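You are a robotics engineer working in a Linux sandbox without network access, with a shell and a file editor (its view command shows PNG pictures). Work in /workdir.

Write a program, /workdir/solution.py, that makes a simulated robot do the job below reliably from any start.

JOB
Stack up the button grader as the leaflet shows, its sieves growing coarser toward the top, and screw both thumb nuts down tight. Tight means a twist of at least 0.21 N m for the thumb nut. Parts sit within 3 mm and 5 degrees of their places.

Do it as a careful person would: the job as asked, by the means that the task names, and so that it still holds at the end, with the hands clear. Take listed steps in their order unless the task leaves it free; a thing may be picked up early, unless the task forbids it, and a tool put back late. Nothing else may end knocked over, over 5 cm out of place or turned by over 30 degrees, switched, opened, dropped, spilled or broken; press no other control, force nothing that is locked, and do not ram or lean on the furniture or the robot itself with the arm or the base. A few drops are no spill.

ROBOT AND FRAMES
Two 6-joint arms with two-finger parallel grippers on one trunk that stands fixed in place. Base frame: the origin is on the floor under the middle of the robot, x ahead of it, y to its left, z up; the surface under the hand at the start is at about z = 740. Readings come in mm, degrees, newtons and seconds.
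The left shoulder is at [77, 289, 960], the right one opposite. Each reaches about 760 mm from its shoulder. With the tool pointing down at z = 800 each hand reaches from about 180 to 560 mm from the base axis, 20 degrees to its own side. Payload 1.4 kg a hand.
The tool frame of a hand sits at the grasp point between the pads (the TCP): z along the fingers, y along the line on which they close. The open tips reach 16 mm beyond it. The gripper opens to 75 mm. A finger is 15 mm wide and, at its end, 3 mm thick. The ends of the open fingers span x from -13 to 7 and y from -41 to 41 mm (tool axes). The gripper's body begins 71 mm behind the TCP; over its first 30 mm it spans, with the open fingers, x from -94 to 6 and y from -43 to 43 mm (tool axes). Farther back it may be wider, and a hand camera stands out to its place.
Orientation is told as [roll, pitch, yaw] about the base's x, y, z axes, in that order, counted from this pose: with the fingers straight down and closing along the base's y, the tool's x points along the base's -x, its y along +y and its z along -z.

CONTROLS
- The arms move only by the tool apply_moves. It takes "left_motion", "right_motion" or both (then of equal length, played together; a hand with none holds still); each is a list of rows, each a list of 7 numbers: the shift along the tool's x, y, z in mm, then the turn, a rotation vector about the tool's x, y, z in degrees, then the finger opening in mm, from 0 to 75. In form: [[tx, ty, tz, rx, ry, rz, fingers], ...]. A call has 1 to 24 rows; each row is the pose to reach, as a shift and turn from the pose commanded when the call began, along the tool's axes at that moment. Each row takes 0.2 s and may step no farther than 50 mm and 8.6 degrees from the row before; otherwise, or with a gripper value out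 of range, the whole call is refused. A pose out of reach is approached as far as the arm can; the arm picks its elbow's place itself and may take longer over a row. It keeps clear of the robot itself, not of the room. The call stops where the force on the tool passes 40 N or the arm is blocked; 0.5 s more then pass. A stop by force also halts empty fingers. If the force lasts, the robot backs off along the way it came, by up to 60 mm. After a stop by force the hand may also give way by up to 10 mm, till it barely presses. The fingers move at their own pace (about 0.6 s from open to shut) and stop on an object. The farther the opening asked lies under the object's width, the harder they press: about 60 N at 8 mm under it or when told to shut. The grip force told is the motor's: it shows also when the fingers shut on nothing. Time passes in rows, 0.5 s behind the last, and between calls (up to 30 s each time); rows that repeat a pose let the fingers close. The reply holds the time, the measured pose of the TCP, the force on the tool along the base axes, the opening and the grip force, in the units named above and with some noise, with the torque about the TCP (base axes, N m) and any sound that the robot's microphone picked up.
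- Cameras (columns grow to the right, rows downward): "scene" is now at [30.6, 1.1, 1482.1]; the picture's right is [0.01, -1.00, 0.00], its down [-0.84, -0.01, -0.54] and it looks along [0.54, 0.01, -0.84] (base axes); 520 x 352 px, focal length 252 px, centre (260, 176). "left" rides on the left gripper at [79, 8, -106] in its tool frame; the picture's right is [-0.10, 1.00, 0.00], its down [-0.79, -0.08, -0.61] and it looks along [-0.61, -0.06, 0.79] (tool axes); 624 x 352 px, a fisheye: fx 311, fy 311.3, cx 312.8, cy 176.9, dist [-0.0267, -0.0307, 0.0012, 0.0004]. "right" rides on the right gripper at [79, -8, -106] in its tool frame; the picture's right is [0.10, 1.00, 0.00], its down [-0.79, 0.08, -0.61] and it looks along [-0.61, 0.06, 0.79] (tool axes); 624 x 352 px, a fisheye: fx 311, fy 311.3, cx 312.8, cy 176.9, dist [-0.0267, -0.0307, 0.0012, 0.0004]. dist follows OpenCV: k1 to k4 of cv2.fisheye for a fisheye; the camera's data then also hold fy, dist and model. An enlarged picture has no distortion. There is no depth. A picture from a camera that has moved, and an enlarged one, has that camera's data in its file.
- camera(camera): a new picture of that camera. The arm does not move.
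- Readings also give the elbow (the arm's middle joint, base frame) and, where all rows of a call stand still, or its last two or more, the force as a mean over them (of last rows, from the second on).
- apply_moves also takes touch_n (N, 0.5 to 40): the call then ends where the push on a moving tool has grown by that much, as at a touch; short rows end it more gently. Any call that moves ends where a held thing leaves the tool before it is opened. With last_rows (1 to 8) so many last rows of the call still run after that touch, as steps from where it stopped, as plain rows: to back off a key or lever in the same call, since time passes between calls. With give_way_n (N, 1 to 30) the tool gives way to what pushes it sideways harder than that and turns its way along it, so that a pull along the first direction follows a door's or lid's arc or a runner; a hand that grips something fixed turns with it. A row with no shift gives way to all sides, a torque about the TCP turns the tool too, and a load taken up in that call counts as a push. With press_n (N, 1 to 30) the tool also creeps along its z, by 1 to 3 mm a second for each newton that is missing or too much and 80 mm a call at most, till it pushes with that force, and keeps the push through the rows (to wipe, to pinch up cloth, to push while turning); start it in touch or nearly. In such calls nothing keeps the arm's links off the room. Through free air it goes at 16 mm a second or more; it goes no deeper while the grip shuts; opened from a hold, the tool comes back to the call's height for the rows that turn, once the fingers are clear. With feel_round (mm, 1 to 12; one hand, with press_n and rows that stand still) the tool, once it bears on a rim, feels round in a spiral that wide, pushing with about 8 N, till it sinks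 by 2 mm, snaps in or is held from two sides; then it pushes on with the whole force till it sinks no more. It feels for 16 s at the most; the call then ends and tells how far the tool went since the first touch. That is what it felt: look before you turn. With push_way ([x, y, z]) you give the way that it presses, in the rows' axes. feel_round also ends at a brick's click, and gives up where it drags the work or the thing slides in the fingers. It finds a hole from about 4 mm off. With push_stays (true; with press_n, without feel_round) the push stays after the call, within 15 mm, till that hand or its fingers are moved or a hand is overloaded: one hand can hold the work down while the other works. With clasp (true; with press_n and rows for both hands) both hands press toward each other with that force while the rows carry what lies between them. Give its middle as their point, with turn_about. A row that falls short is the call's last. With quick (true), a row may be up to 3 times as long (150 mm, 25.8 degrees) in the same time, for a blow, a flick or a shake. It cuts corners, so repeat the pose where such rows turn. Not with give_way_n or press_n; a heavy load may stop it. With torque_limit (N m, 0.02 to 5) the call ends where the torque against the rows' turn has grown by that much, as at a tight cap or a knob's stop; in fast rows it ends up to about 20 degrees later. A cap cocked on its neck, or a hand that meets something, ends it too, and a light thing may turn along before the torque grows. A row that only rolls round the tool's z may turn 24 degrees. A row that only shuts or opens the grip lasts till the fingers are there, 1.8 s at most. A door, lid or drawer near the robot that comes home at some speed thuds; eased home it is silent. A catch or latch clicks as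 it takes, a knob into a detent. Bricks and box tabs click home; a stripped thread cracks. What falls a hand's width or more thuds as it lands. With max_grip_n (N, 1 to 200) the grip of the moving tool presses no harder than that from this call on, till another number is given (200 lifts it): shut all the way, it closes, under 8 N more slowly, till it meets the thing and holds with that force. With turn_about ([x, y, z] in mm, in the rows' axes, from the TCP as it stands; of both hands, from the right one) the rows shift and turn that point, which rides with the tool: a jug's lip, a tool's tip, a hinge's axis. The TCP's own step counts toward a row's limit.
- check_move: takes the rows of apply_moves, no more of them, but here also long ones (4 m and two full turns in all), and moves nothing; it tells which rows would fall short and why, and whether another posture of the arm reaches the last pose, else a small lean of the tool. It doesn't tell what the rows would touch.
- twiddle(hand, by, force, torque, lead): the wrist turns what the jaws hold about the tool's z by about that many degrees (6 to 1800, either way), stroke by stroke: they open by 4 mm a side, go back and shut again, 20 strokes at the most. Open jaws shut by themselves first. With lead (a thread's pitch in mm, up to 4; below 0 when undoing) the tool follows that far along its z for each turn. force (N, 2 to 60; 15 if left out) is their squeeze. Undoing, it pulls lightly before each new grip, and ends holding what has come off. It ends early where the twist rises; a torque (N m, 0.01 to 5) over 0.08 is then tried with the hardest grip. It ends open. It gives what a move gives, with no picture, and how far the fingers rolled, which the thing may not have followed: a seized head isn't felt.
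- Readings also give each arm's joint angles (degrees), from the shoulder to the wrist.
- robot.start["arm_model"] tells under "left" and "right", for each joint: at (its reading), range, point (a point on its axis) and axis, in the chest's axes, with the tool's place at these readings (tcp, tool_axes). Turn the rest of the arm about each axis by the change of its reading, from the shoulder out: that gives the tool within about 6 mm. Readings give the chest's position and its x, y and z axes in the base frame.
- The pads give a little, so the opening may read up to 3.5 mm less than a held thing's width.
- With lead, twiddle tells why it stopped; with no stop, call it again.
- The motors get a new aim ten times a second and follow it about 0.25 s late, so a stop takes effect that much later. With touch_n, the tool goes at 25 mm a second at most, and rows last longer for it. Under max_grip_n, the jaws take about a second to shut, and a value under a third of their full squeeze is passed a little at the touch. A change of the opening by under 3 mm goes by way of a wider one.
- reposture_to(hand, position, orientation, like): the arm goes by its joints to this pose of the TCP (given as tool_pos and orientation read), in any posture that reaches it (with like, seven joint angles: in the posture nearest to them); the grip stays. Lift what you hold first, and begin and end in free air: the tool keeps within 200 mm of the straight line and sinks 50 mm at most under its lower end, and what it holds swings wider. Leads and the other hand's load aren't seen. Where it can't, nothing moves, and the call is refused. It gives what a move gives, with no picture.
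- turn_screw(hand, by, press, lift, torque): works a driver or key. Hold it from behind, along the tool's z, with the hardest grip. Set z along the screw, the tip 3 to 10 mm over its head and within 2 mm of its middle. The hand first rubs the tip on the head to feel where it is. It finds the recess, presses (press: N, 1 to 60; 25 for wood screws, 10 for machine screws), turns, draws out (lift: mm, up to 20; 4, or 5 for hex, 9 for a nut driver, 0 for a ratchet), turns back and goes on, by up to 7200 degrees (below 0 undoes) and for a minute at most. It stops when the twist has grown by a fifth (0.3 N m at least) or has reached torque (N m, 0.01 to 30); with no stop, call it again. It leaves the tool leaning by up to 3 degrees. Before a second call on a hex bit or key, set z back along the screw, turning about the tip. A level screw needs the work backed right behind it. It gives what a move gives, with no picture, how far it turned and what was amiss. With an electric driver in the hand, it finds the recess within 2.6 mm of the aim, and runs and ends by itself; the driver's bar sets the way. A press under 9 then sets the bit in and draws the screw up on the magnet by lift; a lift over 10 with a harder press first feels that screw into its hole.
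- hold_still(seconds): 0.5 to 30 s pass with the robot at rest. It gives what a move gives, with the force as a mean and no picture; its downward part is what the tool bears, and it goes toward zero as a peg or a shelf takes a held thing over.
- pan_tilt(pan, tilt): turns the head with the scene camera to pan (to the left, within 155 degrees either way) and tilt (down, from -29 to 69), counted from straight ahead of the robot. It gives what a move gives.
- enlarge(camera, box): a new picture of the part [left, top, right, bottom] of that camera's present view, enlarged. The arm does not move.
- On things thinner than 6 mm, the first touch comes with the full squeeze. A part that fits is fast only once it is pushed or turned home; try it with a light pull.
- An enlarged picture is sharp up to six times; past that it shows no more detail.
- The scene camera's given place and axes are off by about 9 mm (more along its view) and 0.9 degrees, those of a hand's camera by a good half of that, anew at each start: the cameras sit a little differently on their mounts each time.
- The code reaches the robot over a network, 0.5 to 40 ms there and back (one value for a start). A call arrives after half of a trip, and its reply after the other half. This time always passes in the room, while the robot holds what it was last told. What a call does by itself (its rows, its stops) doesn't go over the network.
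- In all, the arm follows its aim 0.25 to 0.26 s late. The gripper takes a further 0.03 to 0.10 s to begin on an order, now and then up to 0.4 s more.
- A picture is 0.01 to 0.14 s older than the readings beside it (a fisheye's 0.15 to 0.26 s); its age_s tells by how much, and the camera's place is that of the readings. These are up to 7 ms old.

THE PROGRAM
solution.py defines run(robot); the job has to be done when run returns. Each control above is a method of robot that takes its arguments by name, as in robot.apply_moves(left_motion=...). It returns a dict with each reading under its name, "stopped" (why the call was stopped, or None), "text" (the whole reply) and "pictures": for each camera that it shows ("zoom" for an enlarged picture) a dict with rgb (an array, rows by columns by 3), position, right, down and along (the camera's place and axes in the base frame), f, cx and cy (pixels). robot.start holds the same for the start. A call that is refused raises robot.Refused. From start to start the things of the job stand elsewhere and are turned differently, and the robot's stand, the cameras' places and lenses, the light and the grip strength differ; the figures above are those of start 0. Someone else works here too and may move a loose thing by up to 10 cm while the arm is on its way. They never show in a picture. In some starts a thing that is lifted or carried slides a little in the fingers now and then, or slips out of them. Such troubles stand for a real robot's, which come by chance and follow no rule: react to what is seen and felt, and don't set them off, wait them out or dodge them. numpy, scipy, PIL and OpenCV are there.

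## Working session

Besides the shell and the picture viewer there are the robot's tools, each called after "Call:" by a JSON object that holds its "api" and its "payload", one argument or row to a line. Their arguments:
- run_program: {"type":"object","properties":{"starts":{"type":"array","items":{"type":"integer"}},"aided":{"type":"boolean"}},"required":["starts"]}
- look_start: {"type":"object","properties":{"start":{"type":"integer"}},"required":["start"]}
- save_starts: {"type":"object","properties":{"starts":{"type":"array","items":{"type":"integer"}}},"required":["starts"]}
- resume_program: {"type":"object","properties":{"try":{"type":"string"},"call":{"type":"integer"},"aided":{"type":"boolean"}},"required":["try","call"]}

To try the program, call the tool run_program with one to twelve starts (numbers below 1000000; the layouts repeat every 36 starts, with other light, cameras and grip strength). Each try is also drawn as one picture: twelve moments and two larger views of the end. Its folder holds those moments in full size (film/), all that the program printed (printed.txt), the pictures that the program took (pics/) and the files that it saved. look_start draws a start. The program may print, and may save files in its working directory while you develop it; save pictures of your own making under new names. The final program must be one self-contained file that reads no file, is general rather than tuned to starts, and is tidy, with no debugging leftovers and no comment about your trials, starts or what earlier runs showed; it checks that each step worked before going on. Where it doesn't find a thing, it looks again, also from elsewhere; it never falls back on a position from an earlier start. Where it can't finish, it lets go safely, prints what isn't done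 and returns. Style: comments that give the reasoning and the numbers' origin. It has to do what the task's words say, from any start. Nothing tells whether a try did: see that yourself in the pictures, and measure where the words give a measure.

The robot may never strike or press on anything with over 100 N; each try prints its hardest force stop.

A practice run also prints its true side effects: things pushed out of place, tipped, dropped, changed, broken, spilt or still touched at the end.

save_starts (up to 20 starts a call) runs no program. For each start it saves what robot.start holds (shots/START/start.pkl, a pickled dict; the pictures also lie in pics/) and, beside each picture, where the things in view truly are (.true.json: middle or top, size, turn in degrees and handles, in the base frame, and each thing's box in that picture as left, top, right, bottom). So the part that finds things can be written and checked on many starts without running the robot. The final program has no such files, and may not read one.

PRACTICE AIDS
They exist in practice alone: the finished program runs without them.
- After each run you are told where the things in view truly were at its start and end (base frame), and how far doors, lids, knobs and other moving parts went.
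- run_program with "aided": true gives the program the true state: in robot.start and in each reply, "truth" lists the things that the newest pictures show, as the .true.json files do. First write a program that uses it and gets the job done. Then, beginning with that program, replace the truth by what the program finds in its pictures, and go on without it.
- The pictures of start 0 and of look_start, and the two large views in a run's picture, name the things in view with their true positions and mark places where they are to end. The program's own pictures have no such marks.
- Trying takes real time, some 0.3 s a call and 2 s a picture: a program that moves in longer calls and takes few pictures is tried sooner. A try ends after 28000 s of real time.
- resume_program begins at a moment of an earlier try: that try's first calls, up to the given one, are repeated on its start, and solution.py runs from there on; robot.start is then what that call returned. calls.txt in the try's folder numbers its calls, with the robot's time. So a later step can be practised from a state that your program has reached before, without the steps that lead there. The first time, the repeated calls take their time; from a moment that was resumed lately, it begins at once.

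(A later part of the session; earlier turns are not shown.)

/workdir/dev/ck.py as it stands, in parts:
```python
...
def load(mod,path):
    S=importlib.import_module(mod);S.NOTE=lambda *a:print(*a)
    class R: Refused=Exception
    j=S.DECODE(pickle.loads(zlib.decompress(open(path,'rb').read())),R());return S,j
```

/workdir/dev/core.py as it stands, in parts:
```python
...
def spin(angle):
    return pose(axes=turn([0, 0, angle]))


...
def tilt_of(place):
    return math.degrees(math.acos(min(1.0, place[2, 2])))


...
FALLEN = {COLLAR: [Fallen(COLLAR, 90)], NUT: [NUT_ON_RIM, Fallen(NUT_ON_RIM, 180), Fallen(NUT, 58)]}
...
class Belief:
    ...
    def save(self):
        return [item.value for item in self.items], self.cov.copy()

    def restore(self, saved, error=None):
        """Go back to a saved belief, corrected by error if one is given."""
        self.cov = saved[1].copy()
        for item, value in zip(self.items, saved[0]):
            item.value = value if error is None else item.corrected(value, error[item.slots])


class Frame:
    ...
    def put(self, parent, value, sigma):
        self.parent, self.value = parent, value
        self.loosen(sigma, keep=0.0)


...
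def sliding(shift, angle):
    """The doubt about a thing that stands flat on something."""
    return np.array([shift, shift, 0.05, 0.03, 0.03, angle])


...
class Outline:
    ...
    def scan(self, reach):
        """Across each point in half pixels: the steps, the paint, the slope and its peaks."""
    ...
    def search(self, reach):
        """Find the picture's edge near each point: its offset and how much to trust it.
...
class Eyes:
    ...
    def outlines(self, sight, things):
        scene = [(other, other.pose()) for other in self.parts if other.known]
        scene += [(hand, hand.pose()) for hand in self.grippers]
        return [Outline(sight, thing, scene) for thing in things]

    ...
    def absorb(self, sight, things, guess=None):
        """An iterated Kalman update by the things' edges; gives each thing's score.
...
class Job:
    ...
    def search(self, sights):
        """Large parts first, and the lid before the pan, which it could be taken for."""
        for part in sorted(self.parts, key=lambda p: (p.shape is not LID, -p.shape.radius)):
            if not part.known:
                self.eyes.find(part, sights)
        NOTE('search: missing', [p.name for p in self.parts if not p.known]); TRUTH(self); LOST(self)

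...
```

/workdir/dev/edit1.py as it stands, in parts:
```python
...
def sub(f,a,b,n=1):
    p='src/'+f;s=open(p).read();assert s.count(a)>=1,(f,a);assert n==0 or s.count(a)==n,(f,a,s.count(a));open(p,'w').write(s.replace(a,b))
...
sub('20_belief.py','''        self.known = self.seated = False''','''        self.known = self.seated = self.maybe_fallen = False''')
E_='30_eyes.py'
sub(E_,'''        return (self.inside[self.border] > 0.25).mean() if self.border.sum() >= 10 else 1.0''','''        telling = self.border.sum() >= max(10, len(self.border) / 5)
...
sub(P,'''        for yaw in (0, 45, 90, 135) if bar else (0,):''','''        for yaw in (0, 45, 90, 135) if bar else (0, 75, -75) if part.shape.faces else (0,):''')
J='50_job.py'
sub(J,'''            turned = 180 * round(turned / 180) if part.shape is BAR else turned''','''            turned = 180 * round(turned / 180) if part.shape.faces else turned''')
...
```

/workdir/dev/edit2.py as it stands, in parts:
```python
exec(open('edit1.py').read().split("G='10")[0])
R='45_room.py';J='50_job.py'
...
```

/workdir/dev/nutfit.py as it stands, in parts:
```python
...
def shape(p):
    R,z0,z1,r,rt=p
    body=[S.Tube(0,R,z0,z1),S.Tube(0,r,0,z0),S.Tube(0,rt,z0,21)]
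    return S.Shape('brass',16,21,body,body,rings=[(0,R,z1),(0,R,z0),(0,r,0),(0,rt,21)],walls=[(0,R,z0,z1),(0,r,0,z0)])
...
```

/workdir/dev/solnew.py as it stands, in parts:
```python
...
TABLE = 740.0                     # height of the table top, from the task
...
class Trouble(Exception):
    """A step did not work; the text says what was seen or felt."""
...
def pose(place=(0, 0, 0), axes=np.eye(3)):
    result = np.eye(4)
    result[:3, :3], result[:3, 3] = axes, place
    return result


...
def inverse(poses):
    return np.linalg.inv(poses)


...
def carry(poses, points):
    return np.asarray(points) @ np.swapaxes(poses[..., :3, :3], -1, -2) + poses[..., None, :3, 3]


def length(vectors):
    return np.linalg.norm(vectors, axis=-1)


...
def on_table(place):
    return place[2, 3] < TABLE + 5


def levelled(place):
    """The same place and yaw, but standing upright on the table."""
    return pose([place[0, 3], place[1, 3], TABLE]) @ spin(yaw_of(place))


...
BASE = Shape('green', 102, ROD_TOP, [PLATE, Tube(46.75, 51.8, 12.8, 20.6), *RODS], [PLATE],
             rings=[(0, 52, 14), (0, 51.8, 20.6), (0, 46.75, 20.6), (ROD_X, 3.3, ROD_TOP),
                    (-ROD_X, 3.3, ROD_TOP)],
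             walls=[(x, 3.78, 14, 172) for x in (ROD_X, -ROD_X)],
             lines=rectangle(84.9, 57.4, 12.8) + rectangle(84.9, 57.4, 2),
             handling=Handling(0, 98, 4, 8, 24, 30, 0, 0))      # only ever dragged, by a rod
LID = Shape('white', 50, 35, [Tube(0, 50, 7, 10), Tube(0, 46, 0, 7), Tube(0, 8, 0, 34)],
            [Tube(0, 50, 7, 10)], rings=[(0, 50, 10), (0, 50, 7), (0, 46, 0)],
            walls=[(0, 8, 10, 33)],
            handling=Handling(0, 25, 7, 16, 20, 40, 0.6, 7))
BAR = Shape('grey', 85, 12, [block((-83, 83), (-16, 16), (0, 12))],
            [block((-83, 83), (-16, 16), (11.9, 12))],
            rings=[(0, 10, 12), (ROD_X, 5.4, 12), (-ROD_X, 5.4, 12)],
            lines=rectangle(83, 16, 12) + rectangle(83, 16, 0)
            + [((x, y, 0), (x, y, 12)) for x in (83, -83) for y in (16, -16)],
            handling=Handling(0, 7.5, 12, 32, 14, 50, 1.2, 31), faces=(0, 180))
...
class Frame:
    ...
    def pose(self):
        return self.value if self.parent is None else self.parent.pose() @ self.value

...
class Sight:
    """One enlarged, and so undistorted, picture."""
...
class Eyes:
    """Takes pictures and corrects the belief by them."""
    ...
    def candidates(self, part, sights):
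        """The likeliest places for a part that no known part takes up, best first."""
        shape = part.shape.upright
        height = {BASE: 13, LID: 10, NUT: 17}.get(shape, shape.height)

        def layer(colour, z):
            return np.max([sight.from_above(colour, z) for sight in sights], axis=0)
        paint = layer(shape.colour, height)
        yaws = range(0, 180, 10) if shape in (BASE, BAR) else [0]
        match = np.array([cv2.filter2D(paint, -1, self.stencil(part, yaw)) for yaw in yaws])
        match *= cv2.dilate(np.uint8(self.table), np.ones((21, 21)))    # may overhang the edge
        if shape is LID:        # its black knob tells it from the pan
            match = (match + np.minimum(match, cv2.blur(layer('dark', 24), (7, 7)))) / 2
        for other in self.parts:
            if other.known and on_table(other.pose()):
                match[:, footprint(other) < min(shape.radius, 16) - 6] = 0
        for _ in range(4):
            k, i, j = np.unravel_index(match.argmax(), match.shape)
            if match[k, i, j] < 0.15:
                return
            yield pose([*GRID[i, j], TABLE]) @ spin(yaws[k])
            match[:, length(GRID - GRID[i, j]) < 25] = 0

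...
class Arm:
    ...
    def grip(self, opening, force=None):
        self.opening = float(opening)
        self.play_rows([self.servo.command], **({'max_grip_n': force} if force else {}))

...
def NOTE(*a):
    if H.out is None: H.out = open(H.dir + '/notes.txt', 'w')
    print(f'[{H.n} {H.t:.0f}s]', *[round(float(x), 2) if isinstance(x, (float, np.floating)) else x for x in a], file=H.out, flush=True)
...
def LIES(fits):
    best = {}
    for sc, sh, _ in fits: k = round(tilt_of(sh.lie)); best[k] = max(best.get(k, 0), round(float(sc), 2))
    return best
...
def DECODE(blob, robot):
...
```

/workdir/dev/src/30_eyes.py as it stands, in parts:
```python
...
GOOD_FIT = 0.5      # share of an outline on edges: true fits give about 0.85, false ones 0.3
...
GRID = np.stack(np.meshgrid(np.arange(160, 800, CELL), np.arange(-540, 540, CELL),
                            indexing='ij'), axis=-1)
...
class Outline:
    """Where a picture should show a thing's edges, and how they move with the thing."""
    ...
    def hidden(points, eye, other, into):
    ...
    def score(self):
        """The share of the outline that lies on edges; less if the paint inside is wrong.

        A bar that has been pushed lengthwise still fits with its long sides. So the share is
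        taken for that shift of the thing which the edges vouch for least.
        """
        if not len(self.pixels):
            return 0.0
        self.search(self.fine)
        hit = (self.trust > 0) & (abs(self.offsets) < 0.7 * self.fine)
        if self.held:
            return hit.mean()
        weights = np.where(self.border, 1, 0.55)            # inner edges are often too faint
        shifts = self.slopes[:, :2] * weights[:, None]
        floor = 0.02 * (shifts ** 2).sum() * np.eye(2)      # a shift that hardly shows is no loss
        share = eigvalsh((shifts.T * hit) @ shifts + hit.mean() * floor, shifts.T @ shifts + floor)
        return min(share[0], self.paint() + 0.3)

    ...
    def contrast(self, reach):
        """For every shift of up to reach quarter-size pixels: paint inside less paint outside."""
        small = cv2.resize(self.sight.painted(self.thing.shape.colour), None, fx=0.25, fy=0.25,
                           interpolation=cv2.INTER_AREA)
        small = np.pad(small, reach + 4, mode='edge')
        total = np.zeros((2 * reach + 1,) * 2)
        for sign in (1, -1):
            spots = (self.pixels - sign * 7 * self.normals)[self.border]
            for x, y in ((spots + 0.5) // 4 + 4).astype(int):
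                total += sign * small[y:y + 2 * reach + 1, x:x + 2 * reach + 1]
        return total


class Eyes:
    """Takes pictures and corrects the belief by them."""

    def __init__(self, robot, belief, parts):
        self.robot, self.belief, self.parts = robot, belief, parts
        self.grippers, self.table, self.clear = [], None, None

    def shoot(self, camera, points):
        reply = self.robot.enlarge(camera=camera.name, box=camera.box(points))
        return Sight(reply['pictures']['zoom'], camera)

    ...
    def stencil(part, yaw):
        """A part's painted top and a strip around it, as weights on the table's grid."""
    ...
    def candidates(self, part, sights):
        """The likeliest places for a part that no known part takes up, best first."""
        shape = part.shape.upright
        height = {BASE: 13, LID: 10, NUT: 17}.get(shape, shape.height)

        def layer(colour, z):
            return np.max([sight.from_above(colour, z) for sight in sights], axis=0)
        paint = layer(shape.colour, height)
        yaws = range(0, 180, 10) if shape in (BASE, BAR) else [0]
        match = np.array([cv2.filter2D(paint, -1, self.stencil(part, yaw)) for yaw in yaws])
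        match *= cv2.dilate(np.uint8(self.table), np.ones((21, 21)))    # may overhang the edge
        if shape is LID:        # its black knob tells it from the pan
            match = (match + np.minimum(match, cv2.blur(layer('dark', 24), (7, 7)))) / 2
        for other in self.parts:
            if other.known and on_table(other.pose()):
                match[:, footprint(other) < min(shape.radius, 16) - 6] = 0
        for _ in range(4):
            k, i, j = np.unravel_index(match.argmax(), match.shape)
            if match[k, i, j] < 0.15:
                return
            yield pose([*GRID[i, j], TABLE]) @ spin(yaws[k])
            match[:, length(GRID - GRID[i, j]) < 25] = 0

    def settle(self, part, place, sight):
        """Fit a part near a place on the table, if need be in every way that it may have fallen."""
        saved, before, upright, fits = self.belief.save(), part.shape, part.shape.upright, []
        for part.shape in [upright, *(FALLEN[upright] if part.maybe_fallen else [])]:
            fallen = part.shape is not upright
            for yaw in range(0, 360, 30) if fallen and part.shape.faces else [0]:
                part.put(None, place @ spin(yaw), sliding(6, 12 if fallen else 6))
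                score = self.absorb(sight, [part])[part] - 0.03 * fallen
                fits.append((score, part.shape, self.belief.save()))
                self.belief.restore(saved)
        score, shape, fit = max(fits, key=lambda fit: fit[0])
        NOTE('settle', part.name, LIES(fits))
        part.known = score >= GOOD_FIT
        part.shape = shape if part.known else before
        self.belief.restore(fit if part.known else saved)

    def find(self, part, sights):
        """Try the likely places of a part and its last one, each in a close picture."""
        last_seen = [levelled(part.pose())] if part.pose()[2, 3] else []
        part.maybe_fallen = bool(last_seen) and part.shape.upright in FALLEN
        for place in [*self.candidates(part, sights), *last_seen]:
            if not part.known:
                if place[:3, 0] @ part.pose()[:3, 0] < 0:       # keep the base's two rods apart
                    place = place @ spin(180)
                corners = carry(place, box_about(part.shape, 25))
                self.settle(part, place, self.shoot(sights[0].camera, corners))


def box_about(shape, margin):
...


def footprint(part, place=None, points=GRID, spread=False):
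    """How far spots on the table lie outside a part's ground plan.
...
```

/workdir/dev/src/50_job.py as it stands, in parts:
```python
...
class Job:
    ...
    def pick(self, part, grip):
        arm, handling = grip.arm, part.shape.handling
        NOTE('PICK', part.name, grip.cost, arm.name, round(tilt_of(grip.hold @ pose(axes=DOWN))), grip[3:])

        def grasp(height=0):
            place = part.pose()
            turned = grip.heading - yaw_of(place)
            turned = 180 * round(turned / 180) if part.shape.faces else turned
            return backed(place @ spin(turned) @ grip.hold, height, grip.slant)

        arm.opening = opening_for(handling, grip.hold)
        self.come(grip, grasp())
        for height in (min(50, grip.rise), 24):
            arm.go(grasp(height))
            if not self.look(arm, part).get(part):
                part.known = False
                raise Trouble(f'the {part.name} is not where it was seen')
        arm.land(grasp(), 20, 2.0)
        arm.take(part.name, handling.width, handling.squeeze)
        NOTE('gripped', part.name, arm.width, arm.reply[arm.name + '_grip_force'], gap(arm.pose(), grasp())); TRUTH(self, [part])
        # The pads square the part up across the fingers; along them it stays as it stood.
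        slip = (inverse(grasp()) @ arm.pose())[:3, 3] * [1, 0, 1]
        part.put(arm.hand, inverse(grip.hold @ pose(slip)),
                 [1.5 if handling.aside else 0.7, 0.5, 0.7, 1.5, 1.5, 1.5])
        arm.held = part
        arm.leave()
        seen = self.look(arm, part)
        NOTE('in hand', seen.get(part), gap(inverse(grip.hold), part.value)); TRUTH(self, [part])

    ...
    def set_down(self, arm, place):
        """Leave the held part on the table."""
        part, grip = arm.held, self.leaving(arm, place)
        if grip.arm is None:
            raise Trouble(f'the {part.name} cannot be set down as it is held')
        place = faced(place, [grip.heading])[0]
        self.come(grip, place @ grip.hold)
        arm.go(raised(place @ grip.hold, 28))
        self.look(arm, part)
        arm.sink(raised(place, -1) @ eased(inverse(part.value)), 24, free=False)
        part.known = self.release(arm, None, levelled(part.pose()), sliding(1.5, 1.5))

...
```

```bash
cd /workdir/dev; cat > t_find.py <<'EOF'
import sys,pickle,zlib,glob,importlib,numpy as np,cv2
S=importlib.import_module(sys.argv[1]);S.NOTE=lambda *a:0;S.Eyes.absorb=S._absorb
class R: Refused=Exception
for f in sorted(glob.glob('/workdir/snaps/f_*.pkl')):
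    last=None
    for e in pickle.load(open(f,'rb')):
        if e['kind']!='find': continue
        j=S.DECODE(pickle.loads(zlib.decompress(e['job'])),R());p=j.parts[e['part']]
        if p.shape.upright not in S.FALLEN: continue
        cam={'scene':j.scene,'left':j.arms[0].camera,'right':j.arms[1].camera}[e['cam']]
        sights=[S.Sight(q,cam) for q in e['pictures']]
        T=[t for t in e['truth'] if t['name']==p.name and t['centre'][2]<800]
        key=tuple(np.round(t['centre'][0]) for t in T)
        if key==last: continue
        last=key
        out=[]
        for c in j.eyes.candidates(p,sights):
            d=min([S.length(c[:2,3]-t['centre'][:2]) for t in T] or [999])
            out.append(f"{'*' if d<28 else ''}{S.MATCH[0]:.2f}({c[0,3]:.0f},{c[1,3]:.0f})")
        print(f[-7:-4],e['n'],p.name[:4],[t['tilt'] for t in T],' '.join(out))
EOF
cat src/*.py harness.py | sed 's/            yield pose(\[\*GRID\[i, j\], TABLE\])/            MATCH[0]=match[k,i,j]; yield pose([*GRID[i, j], TABLE])/; s/for _ in range(4):\n//' > solnew.py; echo "MATCH=[0]" >> solnew.py; python3 - <<'EOF'
s=open('solnew.py').read()
s=s.replace("        for _ in range(4):\n            k, i, j","        for _ in range(7):\n            k, i, j")
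open('solnew.py','w').write(s)
EOF
cat /tmp/a2.txt | tail -1; export OMP_NUM_THREADS=1; python3 t_find.py solnew
```

```text
030_start121 35 926 926
111 362 coll [0, 90] 0.99(714,16) *0.65(448,-204) 0.48(238,164) 0.43(238,122) 0.40(796,258) 0.38(240,246) 0.32(698,260)
111 472 coll [0] 0.99(714,16) *0.96(450,110) 0.47(238,162) 0.44(798,258) 0.42(238,122) 0.37(240,246) 0.31(460,258)
111 576 thum [0, 90] *0.84(330,-156) 0.32(774,-172) 0.30(776,-246)
111 822 thum [59] *0.80(322,6) 0.32(774,-172) 0.30(776,-244) 0.23(656,58)
113 406 coll [0, 90] 1.00(594,160) 0.78(180,-490) 0.77(798,274) 0.61(180,-454) 0.59(178,-32) 0.58(180,-424) 0.58(178,-68)
115 346 coll [0, 180] 0.99(644,-58) *0.92(382,46) 0.62(218,118) 0.50(178,102) 0.49(176,162) 0.42(224,246) 0.41(226,164)
115 418 coll [0] 1.00(644,-58) *0.97(418,-196) 0.61(218,118) 0.51(178,104) 0.49(176,162) 0.42(226,162) 0.39(224,246)
115 492 thum [180, 0] *0.93(382,-150) 0.32(758,-150) 0.32(758,-224)
115 567 thum [180, 0] *0.90(424,14) 0.32(756,-150) 0.32(758,-224)
115 843 thum [90] *0.60(326,-132) 0.32(756,-150) 0.32(758,-224)
116 351 coll [0, 90] 0.99(642,124) 0.51(220,172) *0.45(398,-110) 0.41(226,224) 0.31(228,250) 0.31(224,304) 0.24(226,126)
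119 380 coll [0, 180] 0.99(666,-86) *0.95(298,112) 0.62(178,134) 0.47(178,74) 0.43(204,150) 0.41(228,198) 0.38(794,202)
119 479 coll [90] 0.99(662,-86) *0.87(448,-156) 0.79(616,-14) 0.56(178,134) 0.45(202,150) 0.43(178,74) 0.40(228,198)
119 617 thum [90, 0] *0.51(450,-252) 0.32(752,-194) 0.31(752,-268)
119 656 thum [180, 0] *0.93(440,6) 0.31(752,-194) 0.31(754,-268)
119 982 thum [60] 0.83(644,-12) *0.74(348,-58) 0.32(752,-194) 0.31(752,-270) 0.27(618,-14)
121 411 coll [90, 0] 0.98(738,12) *0.91(482,-142) 0.59(266,202) 0.53(262,284) 0.40(258,150) 0.38(798,-42) 0.35(262,248)
121 547 coll [180] 0.98(738,12) *0.96(452,58) 0.82(686,-62) 0.61(268,202) 0.52(264,284) 0.42(258,150) 0.39(798,-36)
121 650 thum [90, 0] *0.82(428,132)
121 911 thum [90] 0.82(716,-64) *0.53(350,180) 0.34(690,-62)
124 331 coll [90, 0] 0.99(672,148) 0.51(222,182) *0.51(498,-70) 0.45(186,226) 0.38(186,162) 0.38(186,200) 0.35(240,200)
```

```bash
cd /workdir/dev; cat /tmp/a2.txt | tail -1; cat > t_lie.py <<'EOF'
import sys,pickle,zlib,glob,importlib,numpy as np,cv2
S=importlib.import_module(sys.argv[1]);S.NOTE=lambda *a:0;S.Eyes.absorb=S._absorb
class R: Refused=Exception
for f in sorted(glob.glob('/workdir/snaps/f_*.pkl')):
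    for e in pickle.load(open(f,'rb')):
        if e['kind']!='settle' or (e['cam']=='scene')!=(sys.argv[2]=='scene'): continue
        j=S.DECODE(pickle.loads(zlib.decompress(e['job'])),R());p=j.parts[e['part']]
        if not p.maybe_fallen: continue
        cam={'scene':j.scene,'left':j.arms[0].camera,'right':j.arms[1].camera}[e['cam']]
        sight=S.Sight(e['picture'],cam);place=e['place']
        T=min([t for t in e['truth'] if t['name']==p.name],key=lambda t:S.length(place[:3,3]-t['centre']))
        true=T['tilt'] if S.length(place[:3,3]-T['centre'])<35 else None
        if true is None and sys.argv[2]=='scene' and e['n']>420: continue
        saved=j.belief.save();up=p.shape.upright;res={}
        for p.shape in [up,*S.FALLEN[up]]:
            fallen=p.shape is not up
            for yaw in range(0,360,30) if fallen and p.shape.faces else [0]:
                p.put(None,place@S.spin(yaw),S.sliding(6,12 if fallen else 6))
                sc=j.eyes.absorb(sight,[p])[p]
                l=j.eyes.outlines(sight,[p])[0]
                m=(0,0,0)
                if len(l.pixels)>9:
                    l.search(l.fine);b=l.border
                    w=np.exp(-(l.offsets/(0.5*l.fine))**2)
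                    steps,paint,_,_=l.scan(2*l.fine)
                    c=(paint[b][:,:paint.shape[1]//2-l.fine].mean()-paint[b][:,paint.shape[1]//2+l.fine:].mean())
                    m=(sc,(l.trust*w)[b].mean(),c)
                k=round(S.tilt_of(p.shape.lie));res.setdefault(k,[]).append(m)
                j.belief.restore(saved)
        print(f[-7:-4],e['n'],p.name[:4],'true',true,' | '.join(' '.join(f"{k}:{max(m[i] for m in v):.2f}" for k,v in res.items()) for i in range(3)),flush=True)
EOF
export OMP_NUM_THREADS=1; (python3 t_lie.py solnew scene > /tmp/l2.txt 2>&1 &) ; python3 t_lie.py solnew hand
```

```text
030_start121 35 926 926
111 369 coll true 90 0:0.33 90:0.94 | 0:0.18 90:0.60 | 0:0.37 90:0.91
111 408 coll true 180 0:0.86 90:0.57 | 0:0.58 90:0.25 | 0:0.85 90:0.52
111 479 coll true 0 0:0.93 90:0.56 | 0:0.70 90:0.22 | 0:0.97 90:0.50
111 583 thum true 90 0:0.58 90:0.90 180:0.64 58:0.69 | 0:0.18 90:0.42 180:0.12 58:0.35 | 0:0.46 90:0.77 180:0.26 58:0.55
111 643 thum true 0 0:0.92 90:0.77 180:0.62 58:0.75 | 0:0.33 90:0.25 180:0.11 58:0.24 | 0:0.64 90:0.47 180:0.12 58:0.55
111 828 thum true 59 0:0.56 90:0.66 180:0.48 58:0.81 | 0:0.18 90:0.26 180:0.17 58:0.38 | 0:0.33 90:0.56 180:0.45 58:0.77
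111 861 thum true 0 0:0.87 90:0.68 180:0.52 58:0.67 | 0:0.23 90:0.20 180:0.11 58:0.19 | 0:0.54 90:0.47 180:0.13 58:0.51
115 353 coll true 180 0:0.99 90:0.53 | 0:0.72 90:0.30 | 0:0.95 90:0.47
115 425 coll true 0 0:0.92 90:0.54 | 0:0.64 90:0.22 | 0:0.93 90:0.55
115 499 thum true 180 0:0.44 90:0.63 180:0.97 58:0.60 | 0:0.08 90:0.21 180:0.60 58:0.24 | 0:0.20 90:0.32 180:0.84 58:0.42
115 528 thum true 90 0:0.48 90:0.94 180:0.61 58:0.70 | 0:0.19 90:0.60 180:0.20 58:0.37 | 0:0.39 90:0.89 180:0.34 58:0.72
115 573 thum true 180 0:0.68 90:0.73 180:0.95 58:0.63 | 0:0.09 90:0.17 180:0.46 58:0.20 | 0:0.27 90:0.30 180:0.59 58:0.33
115 604 thum true 90 0:0.49 90:0.93 180:0.51 58:0.73 | 0:0.19 90:0.60 180:0.18 58:0.35 | 0:0.38 90:0.88 180:0.32 58:0.72
115 640 thum true 0 0:0.87 90:0.75 180:0.53 58:0.74 | 0:0.27 90:0.24 180:0.08 58:0.27 | 0:0.61 90:0.46 180:0.13 58:0.50
115 850 thum true 90 0:0.53 90:0.81 180:0.34 58:0.71 | 0:0.14 90:0.48 180:0.08 58:0.46 | 0:0.42 90:0.78 180:0.17 58:0.75
115 885 thum true 0 0:0.96 90:0.68 180:0.43 58:0.67 | 0:0.31 90:0.21 180:0.16 58:0.23 | 0:0.60 90:0.49 180:0.24 58:0.47
116 359 coll true None 0:0.08 90:0.33 | 0:0.00 90:0.07 | 0:-0.00 90:0.09
116 378 coll true None 0:0.34 90:0.66 | 0:0.08 90:0.17 | 0:-0.06 90:0.09
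116 404 coll true None 0:0.17 90:0.39 | 0:0.02 90:0.06 | 0:0.00 90:0.00
116 422 coll true None 0:0.24 90:0.29 | 0:0.27 90:0.33 | 0:0.39 90:0.50
116 440 coll true None 0:0.44 90:0.49 | 0:0.08 90:0.10 | 0:0.07 90:0.09
116 459 coll true None 0:0.30 90:0.52 | 0:0.25 90:0.44 | 0:0.36 90:0.50
116 477 coll true None 0:0.33 90:0.46 | 0:0.08 90:0.16 | 0:-0.04 90:0.08
119 388 coll true 180 0:0.97 90:0.56 | 0:0.60 90:0.19 | 0:0.70 90:0.54
119 486 coll true 90 0:0.25 90:0.97 | 0:0.23 90:0.65 | 0:0.50 90:0.94
119 541 coll true 180 0:0.91 90:0.54 | 0:0.61 90:0.24 | 0:0.94 90:0.54
119 623 thum true 90 0:0.42 90:0.89 180:0.48 58:0.70 | 0:0.16 90:0.44 180:0.11 58:0.30 | 0:0.40 90:0.85 180:0.28 58:0.57
119 662 thum true 180 0:0.56 90:0.65 180:0.94 58:0.61 | 0:0.08 90:0.17 180:0.44 58:0.22 | 0:0.21 90:0.27 180:0.56 58:0.29
119 691 thum true 90 0:0.48 90:0.87 180:0.47 58:0.73 | 0:0.18 90:0.54 180:0.17 58:0.39 | 0:0.38 90:0.85 180:0.35 58:0.70
119 729 thum true 59 0:0.47 90:0.71 180:0.55 58:0.92 | 0:0.18 90:0.33 180:0.11 58:0.46 | 0:0.38 90:0.64 180:0.15 58:0.80
119 786 thum true 0 0:0.93 90:0.70 180:0.62 58:0.72 | 0:0.39 90:0.19 180:0.11 58:0.27 | 0:0.55 90:0.39 180:0.11 58:0.44
119 988 thum true None 0:0.30 90:0.30 180:0.28 58:0.30 | 0:0.02 90:0.02 180:0.02 58:0.02 | 0:0.00 90:0.00 180:0.00 58:0.00
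119 1004 thum true None 0:0.27 90:0.23 180:0.24 58:0.27 | 0:0.02 90:0.02 180:0.01 58:0.02 | 0:0.00 90:0.00 180:0.00 58:0.00
119 1021 thum true None 0:0.24 90:0.24 180:0.23 58:0.23 | 0:0.02 90:0.02 180:0.02 58:0.02 | 0:0.00 90:0.00 180:0.00 58:0.00
119 1037 thum true None 0:0.26 90:0.26 180:0.20 58:0.27 | 0:0.02 90:0.02 180:0.01 58:0.02 | 0:0.00 90:0.00 180:0.00 58:0.00
119 1053 thum true None 0:0.22 90:0.30 180:0.10 58:0.30 | 0:0.02 90:0.03 180:0.01 58:0.02 | 0:0.00 90:0.00 180:0.00 58:0.00
119 1070 thum true None 0:0.23 90:0.26 180:0.19 58:0.29 | 0:0.02 90:0.03 180:0.01 58:0.02 | 0:0.00 90:0.00 180:0.00 58:0.00
119 1086 thum true None 0:0.24 90:0.21 180:0.17 58:0.22 | 0:0.01 90:0.02 180:0.02 58:0.02 | 0:0.00 90:0.00 180:0.00 58:0.00
121 418 coll true 90 0:0.22 90:0.97 | 0:0.20 90:0.58 | 0:0.32 90:0.84
121 476 coll true 180 0:0.69 90:0.52 | 0:0.55 90:0.25 | 0:0.84 90:0.46
121 554 coll true 180 0:0.87 90:0.65 | 0:0.61 90:0.25 | 0:0.95 90:0.45
121 656 thum true 90 0:0.43 90:0.95 180:0.52 58:0.47 | 0:0.13 90:0.31 180:0.14 58:0.24 | 0:0.36 90:0.66 180:0.32 58:0.46
121 692 thum true 0 0:0.78 90:0.65 180:0.56 58:0.53 | 0:0.22 90:0.19 180:0.15 58:0.18 | 0:0.52 90:0.35 180:0.26 58:0.37
124 339 coll true None 0:0.39 90:0.66 | 0:0.09 90:0.13 | 0:0.03 90:0.09
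124 367 coll true None 0:0.18 90:0.32 | 0:0.02 90:0.06 | 0:-0.04 90:0.04
124 387 coll true None 0:0.30 90:0.65 | 0:0.03 90:0.11 | 0:0.00 90:0.07
```

```bash
cd /workdir/dev; cat /tmp/a2.txt | tail -1; pgrep -af snap2; sleep 60; cat /tmp/l2.txt | cut -c1-175
```

```text
030_start123 34 824 824
111 363 coll true None 0:0.00 90:0.00 | 0:0.00 90:0.00 | 0:0.00 90:0.00
111 364 coll true 90 0:0.56 90:1.00 | 0:0.16 90:0.84 | 0:0.40 90:0.81
111 474 coll true 0 0:0.96 90:0.68 | 0:0.95 90:0.55 | 0:0.97 90:0.90
111 577 thum true 90 0:0.66 90:0.94 180:0.59 58:0.65 | 0:0.35 90:0.57 180:0.35 58:0.35 | 0:0.66 90:0.87 180:0.66 58:0.70
111 823 thum true 59 0:0.59 90:0.80 180:0.51 58:0.92 | 0:0.27 90:0.40 180:0.31 58:0.59 | 0:0.58 90:0.86 180:0.59 58:0.84
113 407 coll true None 0:0.00 90:0.00 | 0:0.00 90:0.00 | 0:0.00 90:0.00
113 408 coll true None 0:0.21 90:0.27 | 0:0.23 90:0.31 | 0:0.47 90:0.54
113 409 coll true None 0:0.66 90:0.71 | 0:0.30 90:0.45 | 0:0.45 90:0.57
115 347 coll true None 0:0.00 90:0.00 | 0:0.00 90:0.00 | 0:0.00 90:0.00
115 348 coll true 180 0:0.96 90:0.60 | 0:0.97 90:0.49 | 0:0.98 90:0.82
115 419 coll true None 0:0.00 90:0.00 | 0:0.00 90:0.00 | 0:0.00 90:0.00
115 420 coll true 0 0:0.95 90:0.56 | 0:0.89 90:0.49 | 0:0.97 90:0.89
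115 493 thum true 180 0:0.84 90:0.68 180:0.88 58:0.81 | 0:0.82 90:0.47 180:0.71 58:0.78 | 0:0.97 90:0.85 180:0.96 58:0.96
115 568 thum true 180 0:0.87 90:0.70 180:0.96 58:0.81 | 0:0.79 90:0.53 180:0.73 58:0.77 | 0:0.95 90:0.84 180:0.96 58:0.95
115 844 thum true 90 0:0.37 90:0.85 180:0.61 58:0.60 | 0:0.19 90:0.51 180:0.25 58:0.31 | 0:0.45 90:0.79 180:0.47 58:0.56
116 352 coll true None 0:0.00 90:0.00 | 0:0.00 90:0.00 | 0:0.00 90:0.00
116 353 coll true None 0:0.61 90:0.72 | 0:0.26 90:0.18 | 0:0.38 90:0.33
116 371 coll true None 0:0.00 90:0.00 | 0:0.00 90:0.00 | 0:0.00 90:0.00
116 372 coll true None 0:0.50 90:0.73 | 0:0.07 90:0.24 | 0:0.28 90:0.33
116 397 coll true None 0:0.00 90:0.00 | 0:0.00 90:0.00 | 0:0.00 90:0.00
116 398 coll true None 0:0.86 90:0.74 | 0:0.12 90:0.18 | 0:0.16 90:0.31
116 416 coll true None 0:0.00 90:0.00 | 0:0.00 90:0.00 | 0:0.00 90:0.00
116 417 coll true None 0:0.52 90:0.73 | 0:0.21 90:0.21 | 0:0.29 90:0.43
119 381 coll true None 0:0.00 90:0.00 | 0:0.00 90:0.00 | 0:0.00 90:0.00
119 382 coll true 180 0:1.00 90:0.63 | 0:0.95 90:0.42 | 0:0.97 90:0.80
119 481 coll true 90 0:0.48 90:0.98 | 0:0.28 90:0.95 | 0:0.74 90:0.95
119 618 thum true 90 0:0.55 90:0.85 180:0.52 58:0.68 | 0:0.20 90:0.66 180:0.23 58:0.32 | 0:0.42 90:0.85 180:0.49 58:0.64
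119 657 thum true 180 0:0.81 90:0.68 180:0.81 58:0.87 | 0:0.75 90:0.39 180:0.68 58:0.81 | 0:0.96 90:0.86 180:0.96 58:0.96
121 412 coll true None 0:0.00 90:0.00 | 0:0.00 90:0.00 | 0:0.00 90:0.00
121 413 coll true 90 0:0.47 90:1.00 | 0:0.32 90:1.01 | 0:0.77 90:0.96
121 549 coll true 180 0:0.97 90:0.67 | 0:1.01 90:0.64 | 0:0.97 90:0.92
121 651 thum true 90 0:0.49 90:0.92 180:0.66 58:0.67 | 0:0.37 90:0.61 180:0.36 58:0.40 | 0:0.65 90:0.87 180:0.67 58:0.70
124 332 coll true None 0:0.00 90:0.00 | 0:0.00 90:0.00 | 0:0.00 90:0.00
124 333 coll true None 0:0.46 90:0.61 | 0:0.14 90:0.18 | 0:0.45 90:0.40
124 360 coll true None 0:0.00 90:0.00 | 0:0.00 90:0.00 | 0:0.00 90:0.00
124 361 coll true None 0:0.34 90:0.65 | 0:0.13 90:0.17 | 0:0.19 90:0.40
124 380 coll true None 0:0.00 90:0.00 | 0:0.00 90:0.00 | 0:0.00 90:0.00
124 381 coll true None 0:0.49 90:0.64 | 0:0.10 90:0.18 | 0:0.18 90:0.39
```

```bash
cd /workdir/dev; cp -r src src030; cat > /tmp/e.py <<'EOF'
exec(open('edit1.py').read().split("G='10")[0])
E='30_eyes.py';J='50_job.py'
sub(E,"""        if not len(self.pixels):
            return 0.0
        self.search(self.fine)
        hit =""","""        if len(self.pixels) < 10:
            return 0.0
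        self.search(self.fine)
        hit =""")
sub(E,"""        self.grippers, self.table, self.clear = [], None, None
""","""        self.grippers, self.table, self.clear = [], None, None
        self.misses = []        # spots where a hand did not find what the head had seen
""")
sub(E,"""        paint = layer(shape.colour, height)
        yaws = range(0, 180, 10) if shape in (BASE, BAR) else [0]
        match = np.array([cv2.filter2D(paint, -1, self.stencil(part, yaw)) for yaw in yaws])
        match *= cv2.dilate(np.uint8(self.table), np.ones((21, 21)))    # may overhang the edge
        if shape is LID:        # its black knob tells it from the pan
            match = (match + np.minimum(match, cv2.blur(layer('dark', 24), (7, 7)))) / 2
        for other in self.parts:
            if other.known and on_table(other.pose()):
                match[:, footprint(other) < min(shape.radius, 16) - 6] = 0
        for _ in range(4):
            k, i, j = np.unravel_index(match.argmax(), match.shape)
            if match[k, i, j] < 0.15:
                return
            yield pose([*GRID[i, j], TABLE]) @ spin(yaws[k])
            match[:, length(GRID - GRID[i, j]) < 25] = 0
""","""        paint, wood = layer(shape.colour, height), layer('wood', 0)
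        yaws = range(0, 180, 10) if shape in (BASE, BAR) else [0]
        stencils = [self.stencil(part, yaw) for yaw in yaws]
        match = np.array([cv2.filter2D(paint, -1, stencil) for stencil in stencils])
        match *= cv2.dilate(np.uint8(self.table), np.ones((21, 21)))    # may overhang the edge
        if shape is LID:        # its black knob tells it from the pan
            match = (match + np.minimum(match, cv2.blur(layer('dark', 24), (7, 7)))) / 2
        if shape in FALLEN:     # dark or golden spots abound, but few have wood all round them
            match *= np.clip(-2 * cv2.filter2D(wood, -1, stencils[0].clip(None, 0)), 0.15, 1)
        known = [other for other in self.parts if other.known]
        for other in known:
            if on_table(other.pose()):
                match[:, footprint(other) < min(shape.radius, 16) - 6] = 0
        for spot in self.misses:
            match[:, length(GRID - spot) < 20] /= 2
        eye = sights[0].camera.pose()[:3, 3]
        for _ in range(7):
            k, i, j = np.unravel_index(match.argmax(), match.shape)
            if match[k, i, j] < 0.15:
                return
            # What stands high, like the lid's knob on the stack, seems to lie on the table behind.
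            top = np.array([[*GRID[i, j], TABLE + height]])
            if not any(Outline.hidden(top, eye, other, inverse(other.pose()))[0]
                       for other in known if other.seated):
                yield pose([*GRID[i, j], TABLE]) @ spin(yaws[k])
            match[:, length(GRID - GRID[i, j]) < 25] = 0
""")
sub(E,"""        saved, before, upright, fits = self.belief.save(), part.shape, part.shape.upright, []
        for part.shape in [upright, *(FALLEN[upright] if part.maybe_fallen else [])]:
            fallen = part.shape is not upright
            for yaw in range(0, 360, 30) if fallen and part.shape.faces else [0]:
                part.put(None, place @ spin(yaw), sliding(6, 12 if fallen else 6))
                score = self.absorb(sight, [part])[part] - 0.03 * fallen
                fits.append((score, part.shape, self.belief.save()))
                self.belief.restore(saved)
        score, shape, fit = max(fits, key=lambda fit: fit[0])
        NOTE('settle', part.name, LIES(fits))
        part.known = score >= GOOD_FIT
        part.shape = shape if part.known else before
        self.belief.restore(fit if part.known else saved)
""","""        saved, upright, fits = self.belief.save(), part.shape.upright, []
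        for shape in [upright, *(FALLEN[upright] if part.maybe_fallen else [])]:
            fallen, part.shape = shape is not upright, shape
            for yaw in range(0, 360, 30) if fallen and shape.faces else [0]:
                part.put(None, place @ spin(yaw), sliding(6, 12 if fallen else 6))
                score = self.absorb(sight, [part])[part]
                if upright in FALLEN:
                    # So small an outline fits clutter by chance, so its paint has to stand out too.
                    # The mean of both is 0.65 or more for true fits, and hardly 0.6 for false ones.
                    line = self.outlines(sight, [part])[0]
                    score = (score + line.contrast(0).sum() / max(10, line.border.sum())) / 2 - 0.08
                fits.append((score - 0.02 * fallen, shape, self.belief.save()))
                self.belief.restore(saved)
        score, shape, fit = max(fits, key=lambda fit: fit[0])
        NOTE('settle', part.name, LIES(fits))
        part.known = score >= GOOD_FIT
        part.shape = shape if part.known else upright
        self.belief.restore(fit if part.known else saved)

    def dismiss(self, part):
        \"\"\"Forget where a part is, and trust that spot less from now on.\"\"\"
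        part.known = False
        self.misses.append(part.pose()[:2, 3])
""")
sub(E,"""        last_seen = [levelled(part.pose())] if part.pose()[2, 3] else []
        part.maybe_fallen = bool(last_seen) and part.shape.upright in FALLEN
        for place in [*self.candidates(part, sights), *last_seen]:
            if not part.known:
                if place[:3, 0] @ part.pose()[:3, 0] < 0:       # keep the base's two rods apart
                    place = place @ spin(180)
                corners = carry(place, box_about(part.shape, 25))
                self.settle(part, place, self.shoot(sights[0].camera, corners))
""","""        last, places = part.pose(), list(self.candidates(part, sights))
        if last[2, 3]:          # it has been seen before
            part.maybe_fallen = part.shape.upright in FALLEN
            if all(length(last[:2, 3] - spot) > 1 for spot in self.misses):
                places.append(levelled(last))
        for place in places:
            if not part.known:
                if place[:3, 0] @ last[:3, 0] < 0:      # keep the base's two rods apart
                    place = place @ spin(180)
                corners = carry(place, box_about(part.shape, 25))
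                self.settle(part, place, self.shoot(sights[0].camera, corners))
""")
sub(J,"""                part.known = False
                raise Trouble(f'the {part.name} is not where it was seen')
        arm.land""","""                self.eyes.dismiss(part)
                raise Trouble(f'the {part.name} is not where it was seen')
        arm.land""")
sub(J,"""        if grip.arm is None:
            raise Trouble(f'no hand can reach the {part.name}')
""","""        if grip.arm is None:
            self.eyes.dismiss(part)
            raise Trouble(f'no hand can reach the {part.name}')
""")
sub(J,"""        if not part.known:
            raise Trouble(f'the {part.name} is not where it was seen')
""","""        if not part.known:
            self.eyes.dismiss(part)
            raise Trouble(f'the {part.name} is not where it was seen')
""")
EOF
python3 /tmp/e.py; sed -i 's/    for p in parts: vars(p).setdefault(.maybe_fallen., False)/&\n    vars(job.eyes).setdefault("misses", [])/' harness.py
cat src/*.py harness.py | sed 's/                yield pose(\[\*GRID\[i, j\], TABLE\])/                MATCH[0]=match[k,i,j]; yield pose([*GRID[i, j], TABLE])/' > solnew.py; echo "MATCH=[0]" >> solnew.py; export OMP_NUM_THREADS=1; python3 t_find.py solnew
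cat > t_settle.py <<'EOF'
import sys,pickle,zlib,glob,importlib,numpy as np,cv2
S=importlib.import_module(sys.argv[1]);L=[];S.NOTE=lambda *a:L.append(a);S.Eyes.absorb=S._absorb
class R: Refused=Exception
for f in sorted(glob.glob('/workdir/snaps/f_*.pkl'))[int(sys.argv[2])::2]:
    for e in pickle.load(open(f,'rb')):
        if e['kind']!='settle': continue
        j=S.DECODE(pickle.loads(zlib.decompress(e['job'])),R());p=j.parts[e['part']]
        if p.shape.upright not in S.FALLEN: continue
        cam={'scene':j.scene,'left':j.arms[0].camera,'right':j.arms[1].camera}[e['cam']]
        sight=S.Sight(e['picture'],cam);place=e['place']
        T=min([t for t in e['truth'] if t['name']==p.name],key=lambda t:S.length(place[:3,3]-t['centre']))
        true=T['tilt'] if S.length(place[:3,3]-T['centre'])<35 else None
        j.eyes.settle(p,place,sight)
        print(f[-7:-4],e['n'],e['cam'],p.name[:4],'true',true,L[-1][2],p.known,flush=True)
EOF
python3 t_settle.py solnew 0 > /tmp/s0.txt 2>&1 & python3 t_settle.py solnew 1 > /tmp/s1.txt 2>&1; wait; cat /tmp/s0.txt /tmp/s1.txt > /tmp/s.txt; python3 - <<'EOF'
import re,ast
for l in open('/tmp/s.txt'):
    m=re.match(r'(\d+) (\d+) (\w+) (\w+) true (\S+) (\{.*\}) (\w+)',l)
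    if not m: print(l);continue
    d=ast.literal_eval(m[6]);t=m[5];b=max(d,key=d.get);v=sorted(d.values())
    if t=='None':
        if v[-1]>0.42: print('FALSE',l.strip())
    else:
        t=int(float(t));t=0 if (m[4]=='coll' and t==180) else t
        if v[-1]<0.65 or (m[3]!='scene' and (abs(b-t)>5 or v[-1]-v[-2]<0.12)): print('TRUE',l.strip())
EOF
```

```text
111 362 coll [0, 90] *0.65(448,-204) 0.48(238,164) 0.43(238,122) 0.38(796,258) 0.32(240,244) 0.31(698,258) 0.30(350,258)
111 472 coll [0] *0.96(450,110) 0.47(238,162) 0.42(798,258) 0.42(238,122) 0.32(240,244) 0.31(460,258) 0.30(352,258)
111 576 thum [0, 90] *0.84(330,-156) 0.16(776,-250)
111 822 thum [59] *0.80(322,6) 0.17(778,-250)
113 406 coll [0, 90] *0.51(350,14) 0.41(184,-492) 0.29(182,352) 0.29(184,-454) 0.29(184,210) 0.28(184,272) 0.27(182,326)
115 346 coll [0, 180] *0.92(382,46) 0.62(218,118) 0.41(226,164) 0.37(224,242) 0.28(780,262) 0.25(332,260) 0.23(220,208)
115 418 coll [0] *0.97(418,-196) 0.61(218,118) 0.42(226,162) 0.35(224,242) 0.28(782,262) 0.24(332,260) 0.24(220,208)
115 492 thum [180, 0] *0.93(382,-150) 0.18(760,-228)
115 567 thum [180, 0] *0.90(424,14) 0.17(758,-228)
115 843 thum [90] *0.60(326,-132) 0.18(758,-228)
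116 351 coll [0, 90] 0.50(220,176) *0.45(398,-110) 0.41(226,224) 0.31(224,304) 0.29(228,250) 0.20(228,128) 0.19(450,-32)
119 380 coll [0, 180] *0.95(298,112) 0.39(230,196) 0.36(796,200) 0.30(206,152) 0.29(230,84) 0.26(754,200) 0.26(230,114)
119 479 coll [90] *0.87(448,-156) 0.39(228,196) 0.35(792,200) 0.32(204,152) 0.32(228,82) 0.25(752,200)
119 617 thum [90, 0] *0.51(450,-252) 0.17(754,-272)
119 656 thum [180, 0] *0.93(440,6) 0.17(754,-272)
119 982 thum [60] *0.74(348,-58) 0.17(752,-272)
121 411 coll [90, 0] *0.91(482,-142) 0.59(266,202) 0.47(264,278) 0.31(258,154) 0.30(264,250) 0.26(634,310) 0.25(490,308)
121 547 coll [180] *0.96(452,58) 0.61(268,202) 0.46(266,280) 0.30(258,152) 0.30(266,254) 0.28(492,308)
121 650 thum [90, 0] *0.82(428,132)
121 911 thum [90] *0.53(350,180)
123 338 coll [0, 90] *0.78(400,58) 0.45(242,166) 0.41(282,280) 0.38(222,150) 0.35(284,236) 0.33(284,316) 0.29(262,182)
123 407 coll [0, 0] *0.92(386,110) 0.44(242,166) 0.40(222,150) 0.39(284,280) 0.37(284,316) 0.35(284,236) 0.30(214,194)
123 489 coll [180] *0.92(406,-196) 0.44(242,166) 0.40(222,150) 0.38(282,278) 0.37(284,236) 0.36(282,314)
123 567 thum [0, 90] *0.78(398,-82)
123 809 thum [90] *0.79(376,-12)
124 331 coll [90, 0] *0.51(498,-70) 0.45(234,192) 0.29(244,238) 0.20(256,-328) 0.19(186,200) 0.18(244,272) 0.18(462,364)
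TRUE 111 861 right thum true 0 {0: 0.63, 90: 0.48, 180: 0.23, 58: 0.49} True
TRUE 115 850 left thum true 90 {0: 0.41, 90: 0.68, 180: 0.19, 58: 0.63} True
TRUE 119 662 left thum true 180 {0: 0.31, 90: 0.35, 180: 0.64, 58: 0.32} True
FALSE 119 1032 scene thum true None {0: 0, 90: 0.83, 180: 0, 58: 0.35} True
FALSE 119 1081 scene thum true None {0: 0, 90: 0.9, 180: 0, 58: 0.64} True
TRUE 123 573 left thum true 90 {0: 0.26, 90: 0.64, 180: 0.21, 58: 0.55} True
TRUE 123 608 right thum true 0 {0: 0.64, 90: 0.52, 180: 0.33, 58: 0.51} True
FALSE 123 810 scene thum true None {0: 0, 90: 0.81, 180: 0, 58: 0.87} True
FALSE 113 409 scene coll true None {0: 0.61, 90: 0.61} True
FALSE 116 353 scene coll true None {0: 0.42, 90: 0.46} False
FALSE 116 372 scene coll true None {0: 0.31, 90: 0.43} False
FALSE 116 398 scene coll true None {0: 0.47, 90: 0.46} False
FALSE 116 417 scene coll true None {0: 0.34, 90: 0.45} False
FALSE 116 434 scene coll true None {0: 0.37, 90: 0.46} False
FALSE 116 471 scene coll true None {0: 0.45, 90: 0.47} False
TRUE 121 692 right thum true 0 {0: 0.59, 90: 0.37, 180: 0.34, 58: 0.37} True
FALSE 121 912 scene thum true None {0: 0, 90: 0.69, 180: 0, 58: 0.25} True
FALSE 124 361 scene coll true None {0: 0.26, 90: 0.47} False
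```

```bash
cd /workdir/dev; cat > /tmp/e.py <<'EOF'
exec(open('edit1.py').read().split("G='10")[0])
E='30_eyes.py';J='50_job.py'
sub(E,"""                if upright in FALLEN:
                    # So small an outline fits clutter by chance, so its paint has to stand out too.
                    # The mean of both is 0.65 or more for true fits, and hardly 0.6 for false ones.
                    line = self.outlines(sight, [part])[0]
                    score = (score + line.contrast(0).sum() / max(10, line.border.sum())) / 2 - 0.08
""","""                if upright in FALLEN:
                    # So small an outline fits clutter by chance, so its paint must stand out too.
                    # The mean of both shares is over 0.65 for true fits, under 0.55 for false ones.
                    score = (score + self.outlines(sight, [part])[0].relief()) / 2 - 0.08
""")
sub(E,"""        return total


class Eyes:""","""        return total

    def relief(self):
        \"\"\"The share of the border with the paint inside and not outside; less if most is hidden.\"\"\"
        return self.contrast(0).sum() / max(1, self.border.sum()) * min(1, 2 * self.in_view - 0.5)


class Eyes:""")
EOF
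python3 /tmp/e.py; cat src/*.py harness.py > solnew.py; export OMP_NUM_THREADS=1
python3 t_settle.py solnew 0 > /tmp/s0.txt 2>&1 & python3 t_settle.py solnew 1 > /tmp/s1.txt 2>&1; wait; cat /tmp/s0.txt /tmp/s1.txt > /tmp/s.txt; cat > chk_settle.py <<'EOF'
import re,ast
for l in open('/tmp/s.txt'):
    m=re.match(r'(\d+) (\d+) (\w+) (\w+) true (\S+) (\{.*\}) (\w+)',l)
    if not m: print(l);continue
    d=ast.literal_eval(m[6]);t=m[5];b=max(d,key=d.get);v=sorted(d.values())
    if t=='None':
        if v[-1]>0.48: print('FALSE',l.strip())
    else:
        t=int(float(t));t=0 if (m[4]=='coll' and t==180) else t
        if v[-1]<0.65 or (m[3]!='scene' and (abs(b-t)>5 or v[-1]-v[-2]<0.12)): print('TRUE',l.strip())
EOF
python3 chk_settle.py; ./build.sh dev/x_drop.py; cp ../solution.py sol031.py
```

```text
TRUE 111 861 right thum true 0 {0: 0.63, 90: 0.48, 180: 0.23, 58: 0.49} True
TRUE 115 850 left thum true 90 {0: 0.41, 90: 0.68, 180: 0.19, 58: 0.63} True
TRUE 119 662 left thum true 180 {0: 0.31, 90: 0.35, 180: 0.64, 58: 0.32} True
FALSE 119 1081 scene thum true None {0: 0, 90: 0.49, 180: 0, 58: 0.28} False
TRUE 123 573 left thum true 90 {0: 0.26, 90: 0.64, 180: 0.21, 58: 0.55} True
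TRUE 123 608 right thum true 0 {0: 0.64, 90: 0.52, 180: 0.33, 58: 0.51} True
FALSE 123 810 scene thum true None {0: 0, 90: 0.46, 180: 0, 58: 0.52} True
FALSE 113 409 scene coll true None {0: 0.61, 90: 0.61} True
TRUE 121 692 right thum true 0 {0: 0.59, 90: 0.37, 180: 0.34, 58: 0.37} True
2427 solution.py
```

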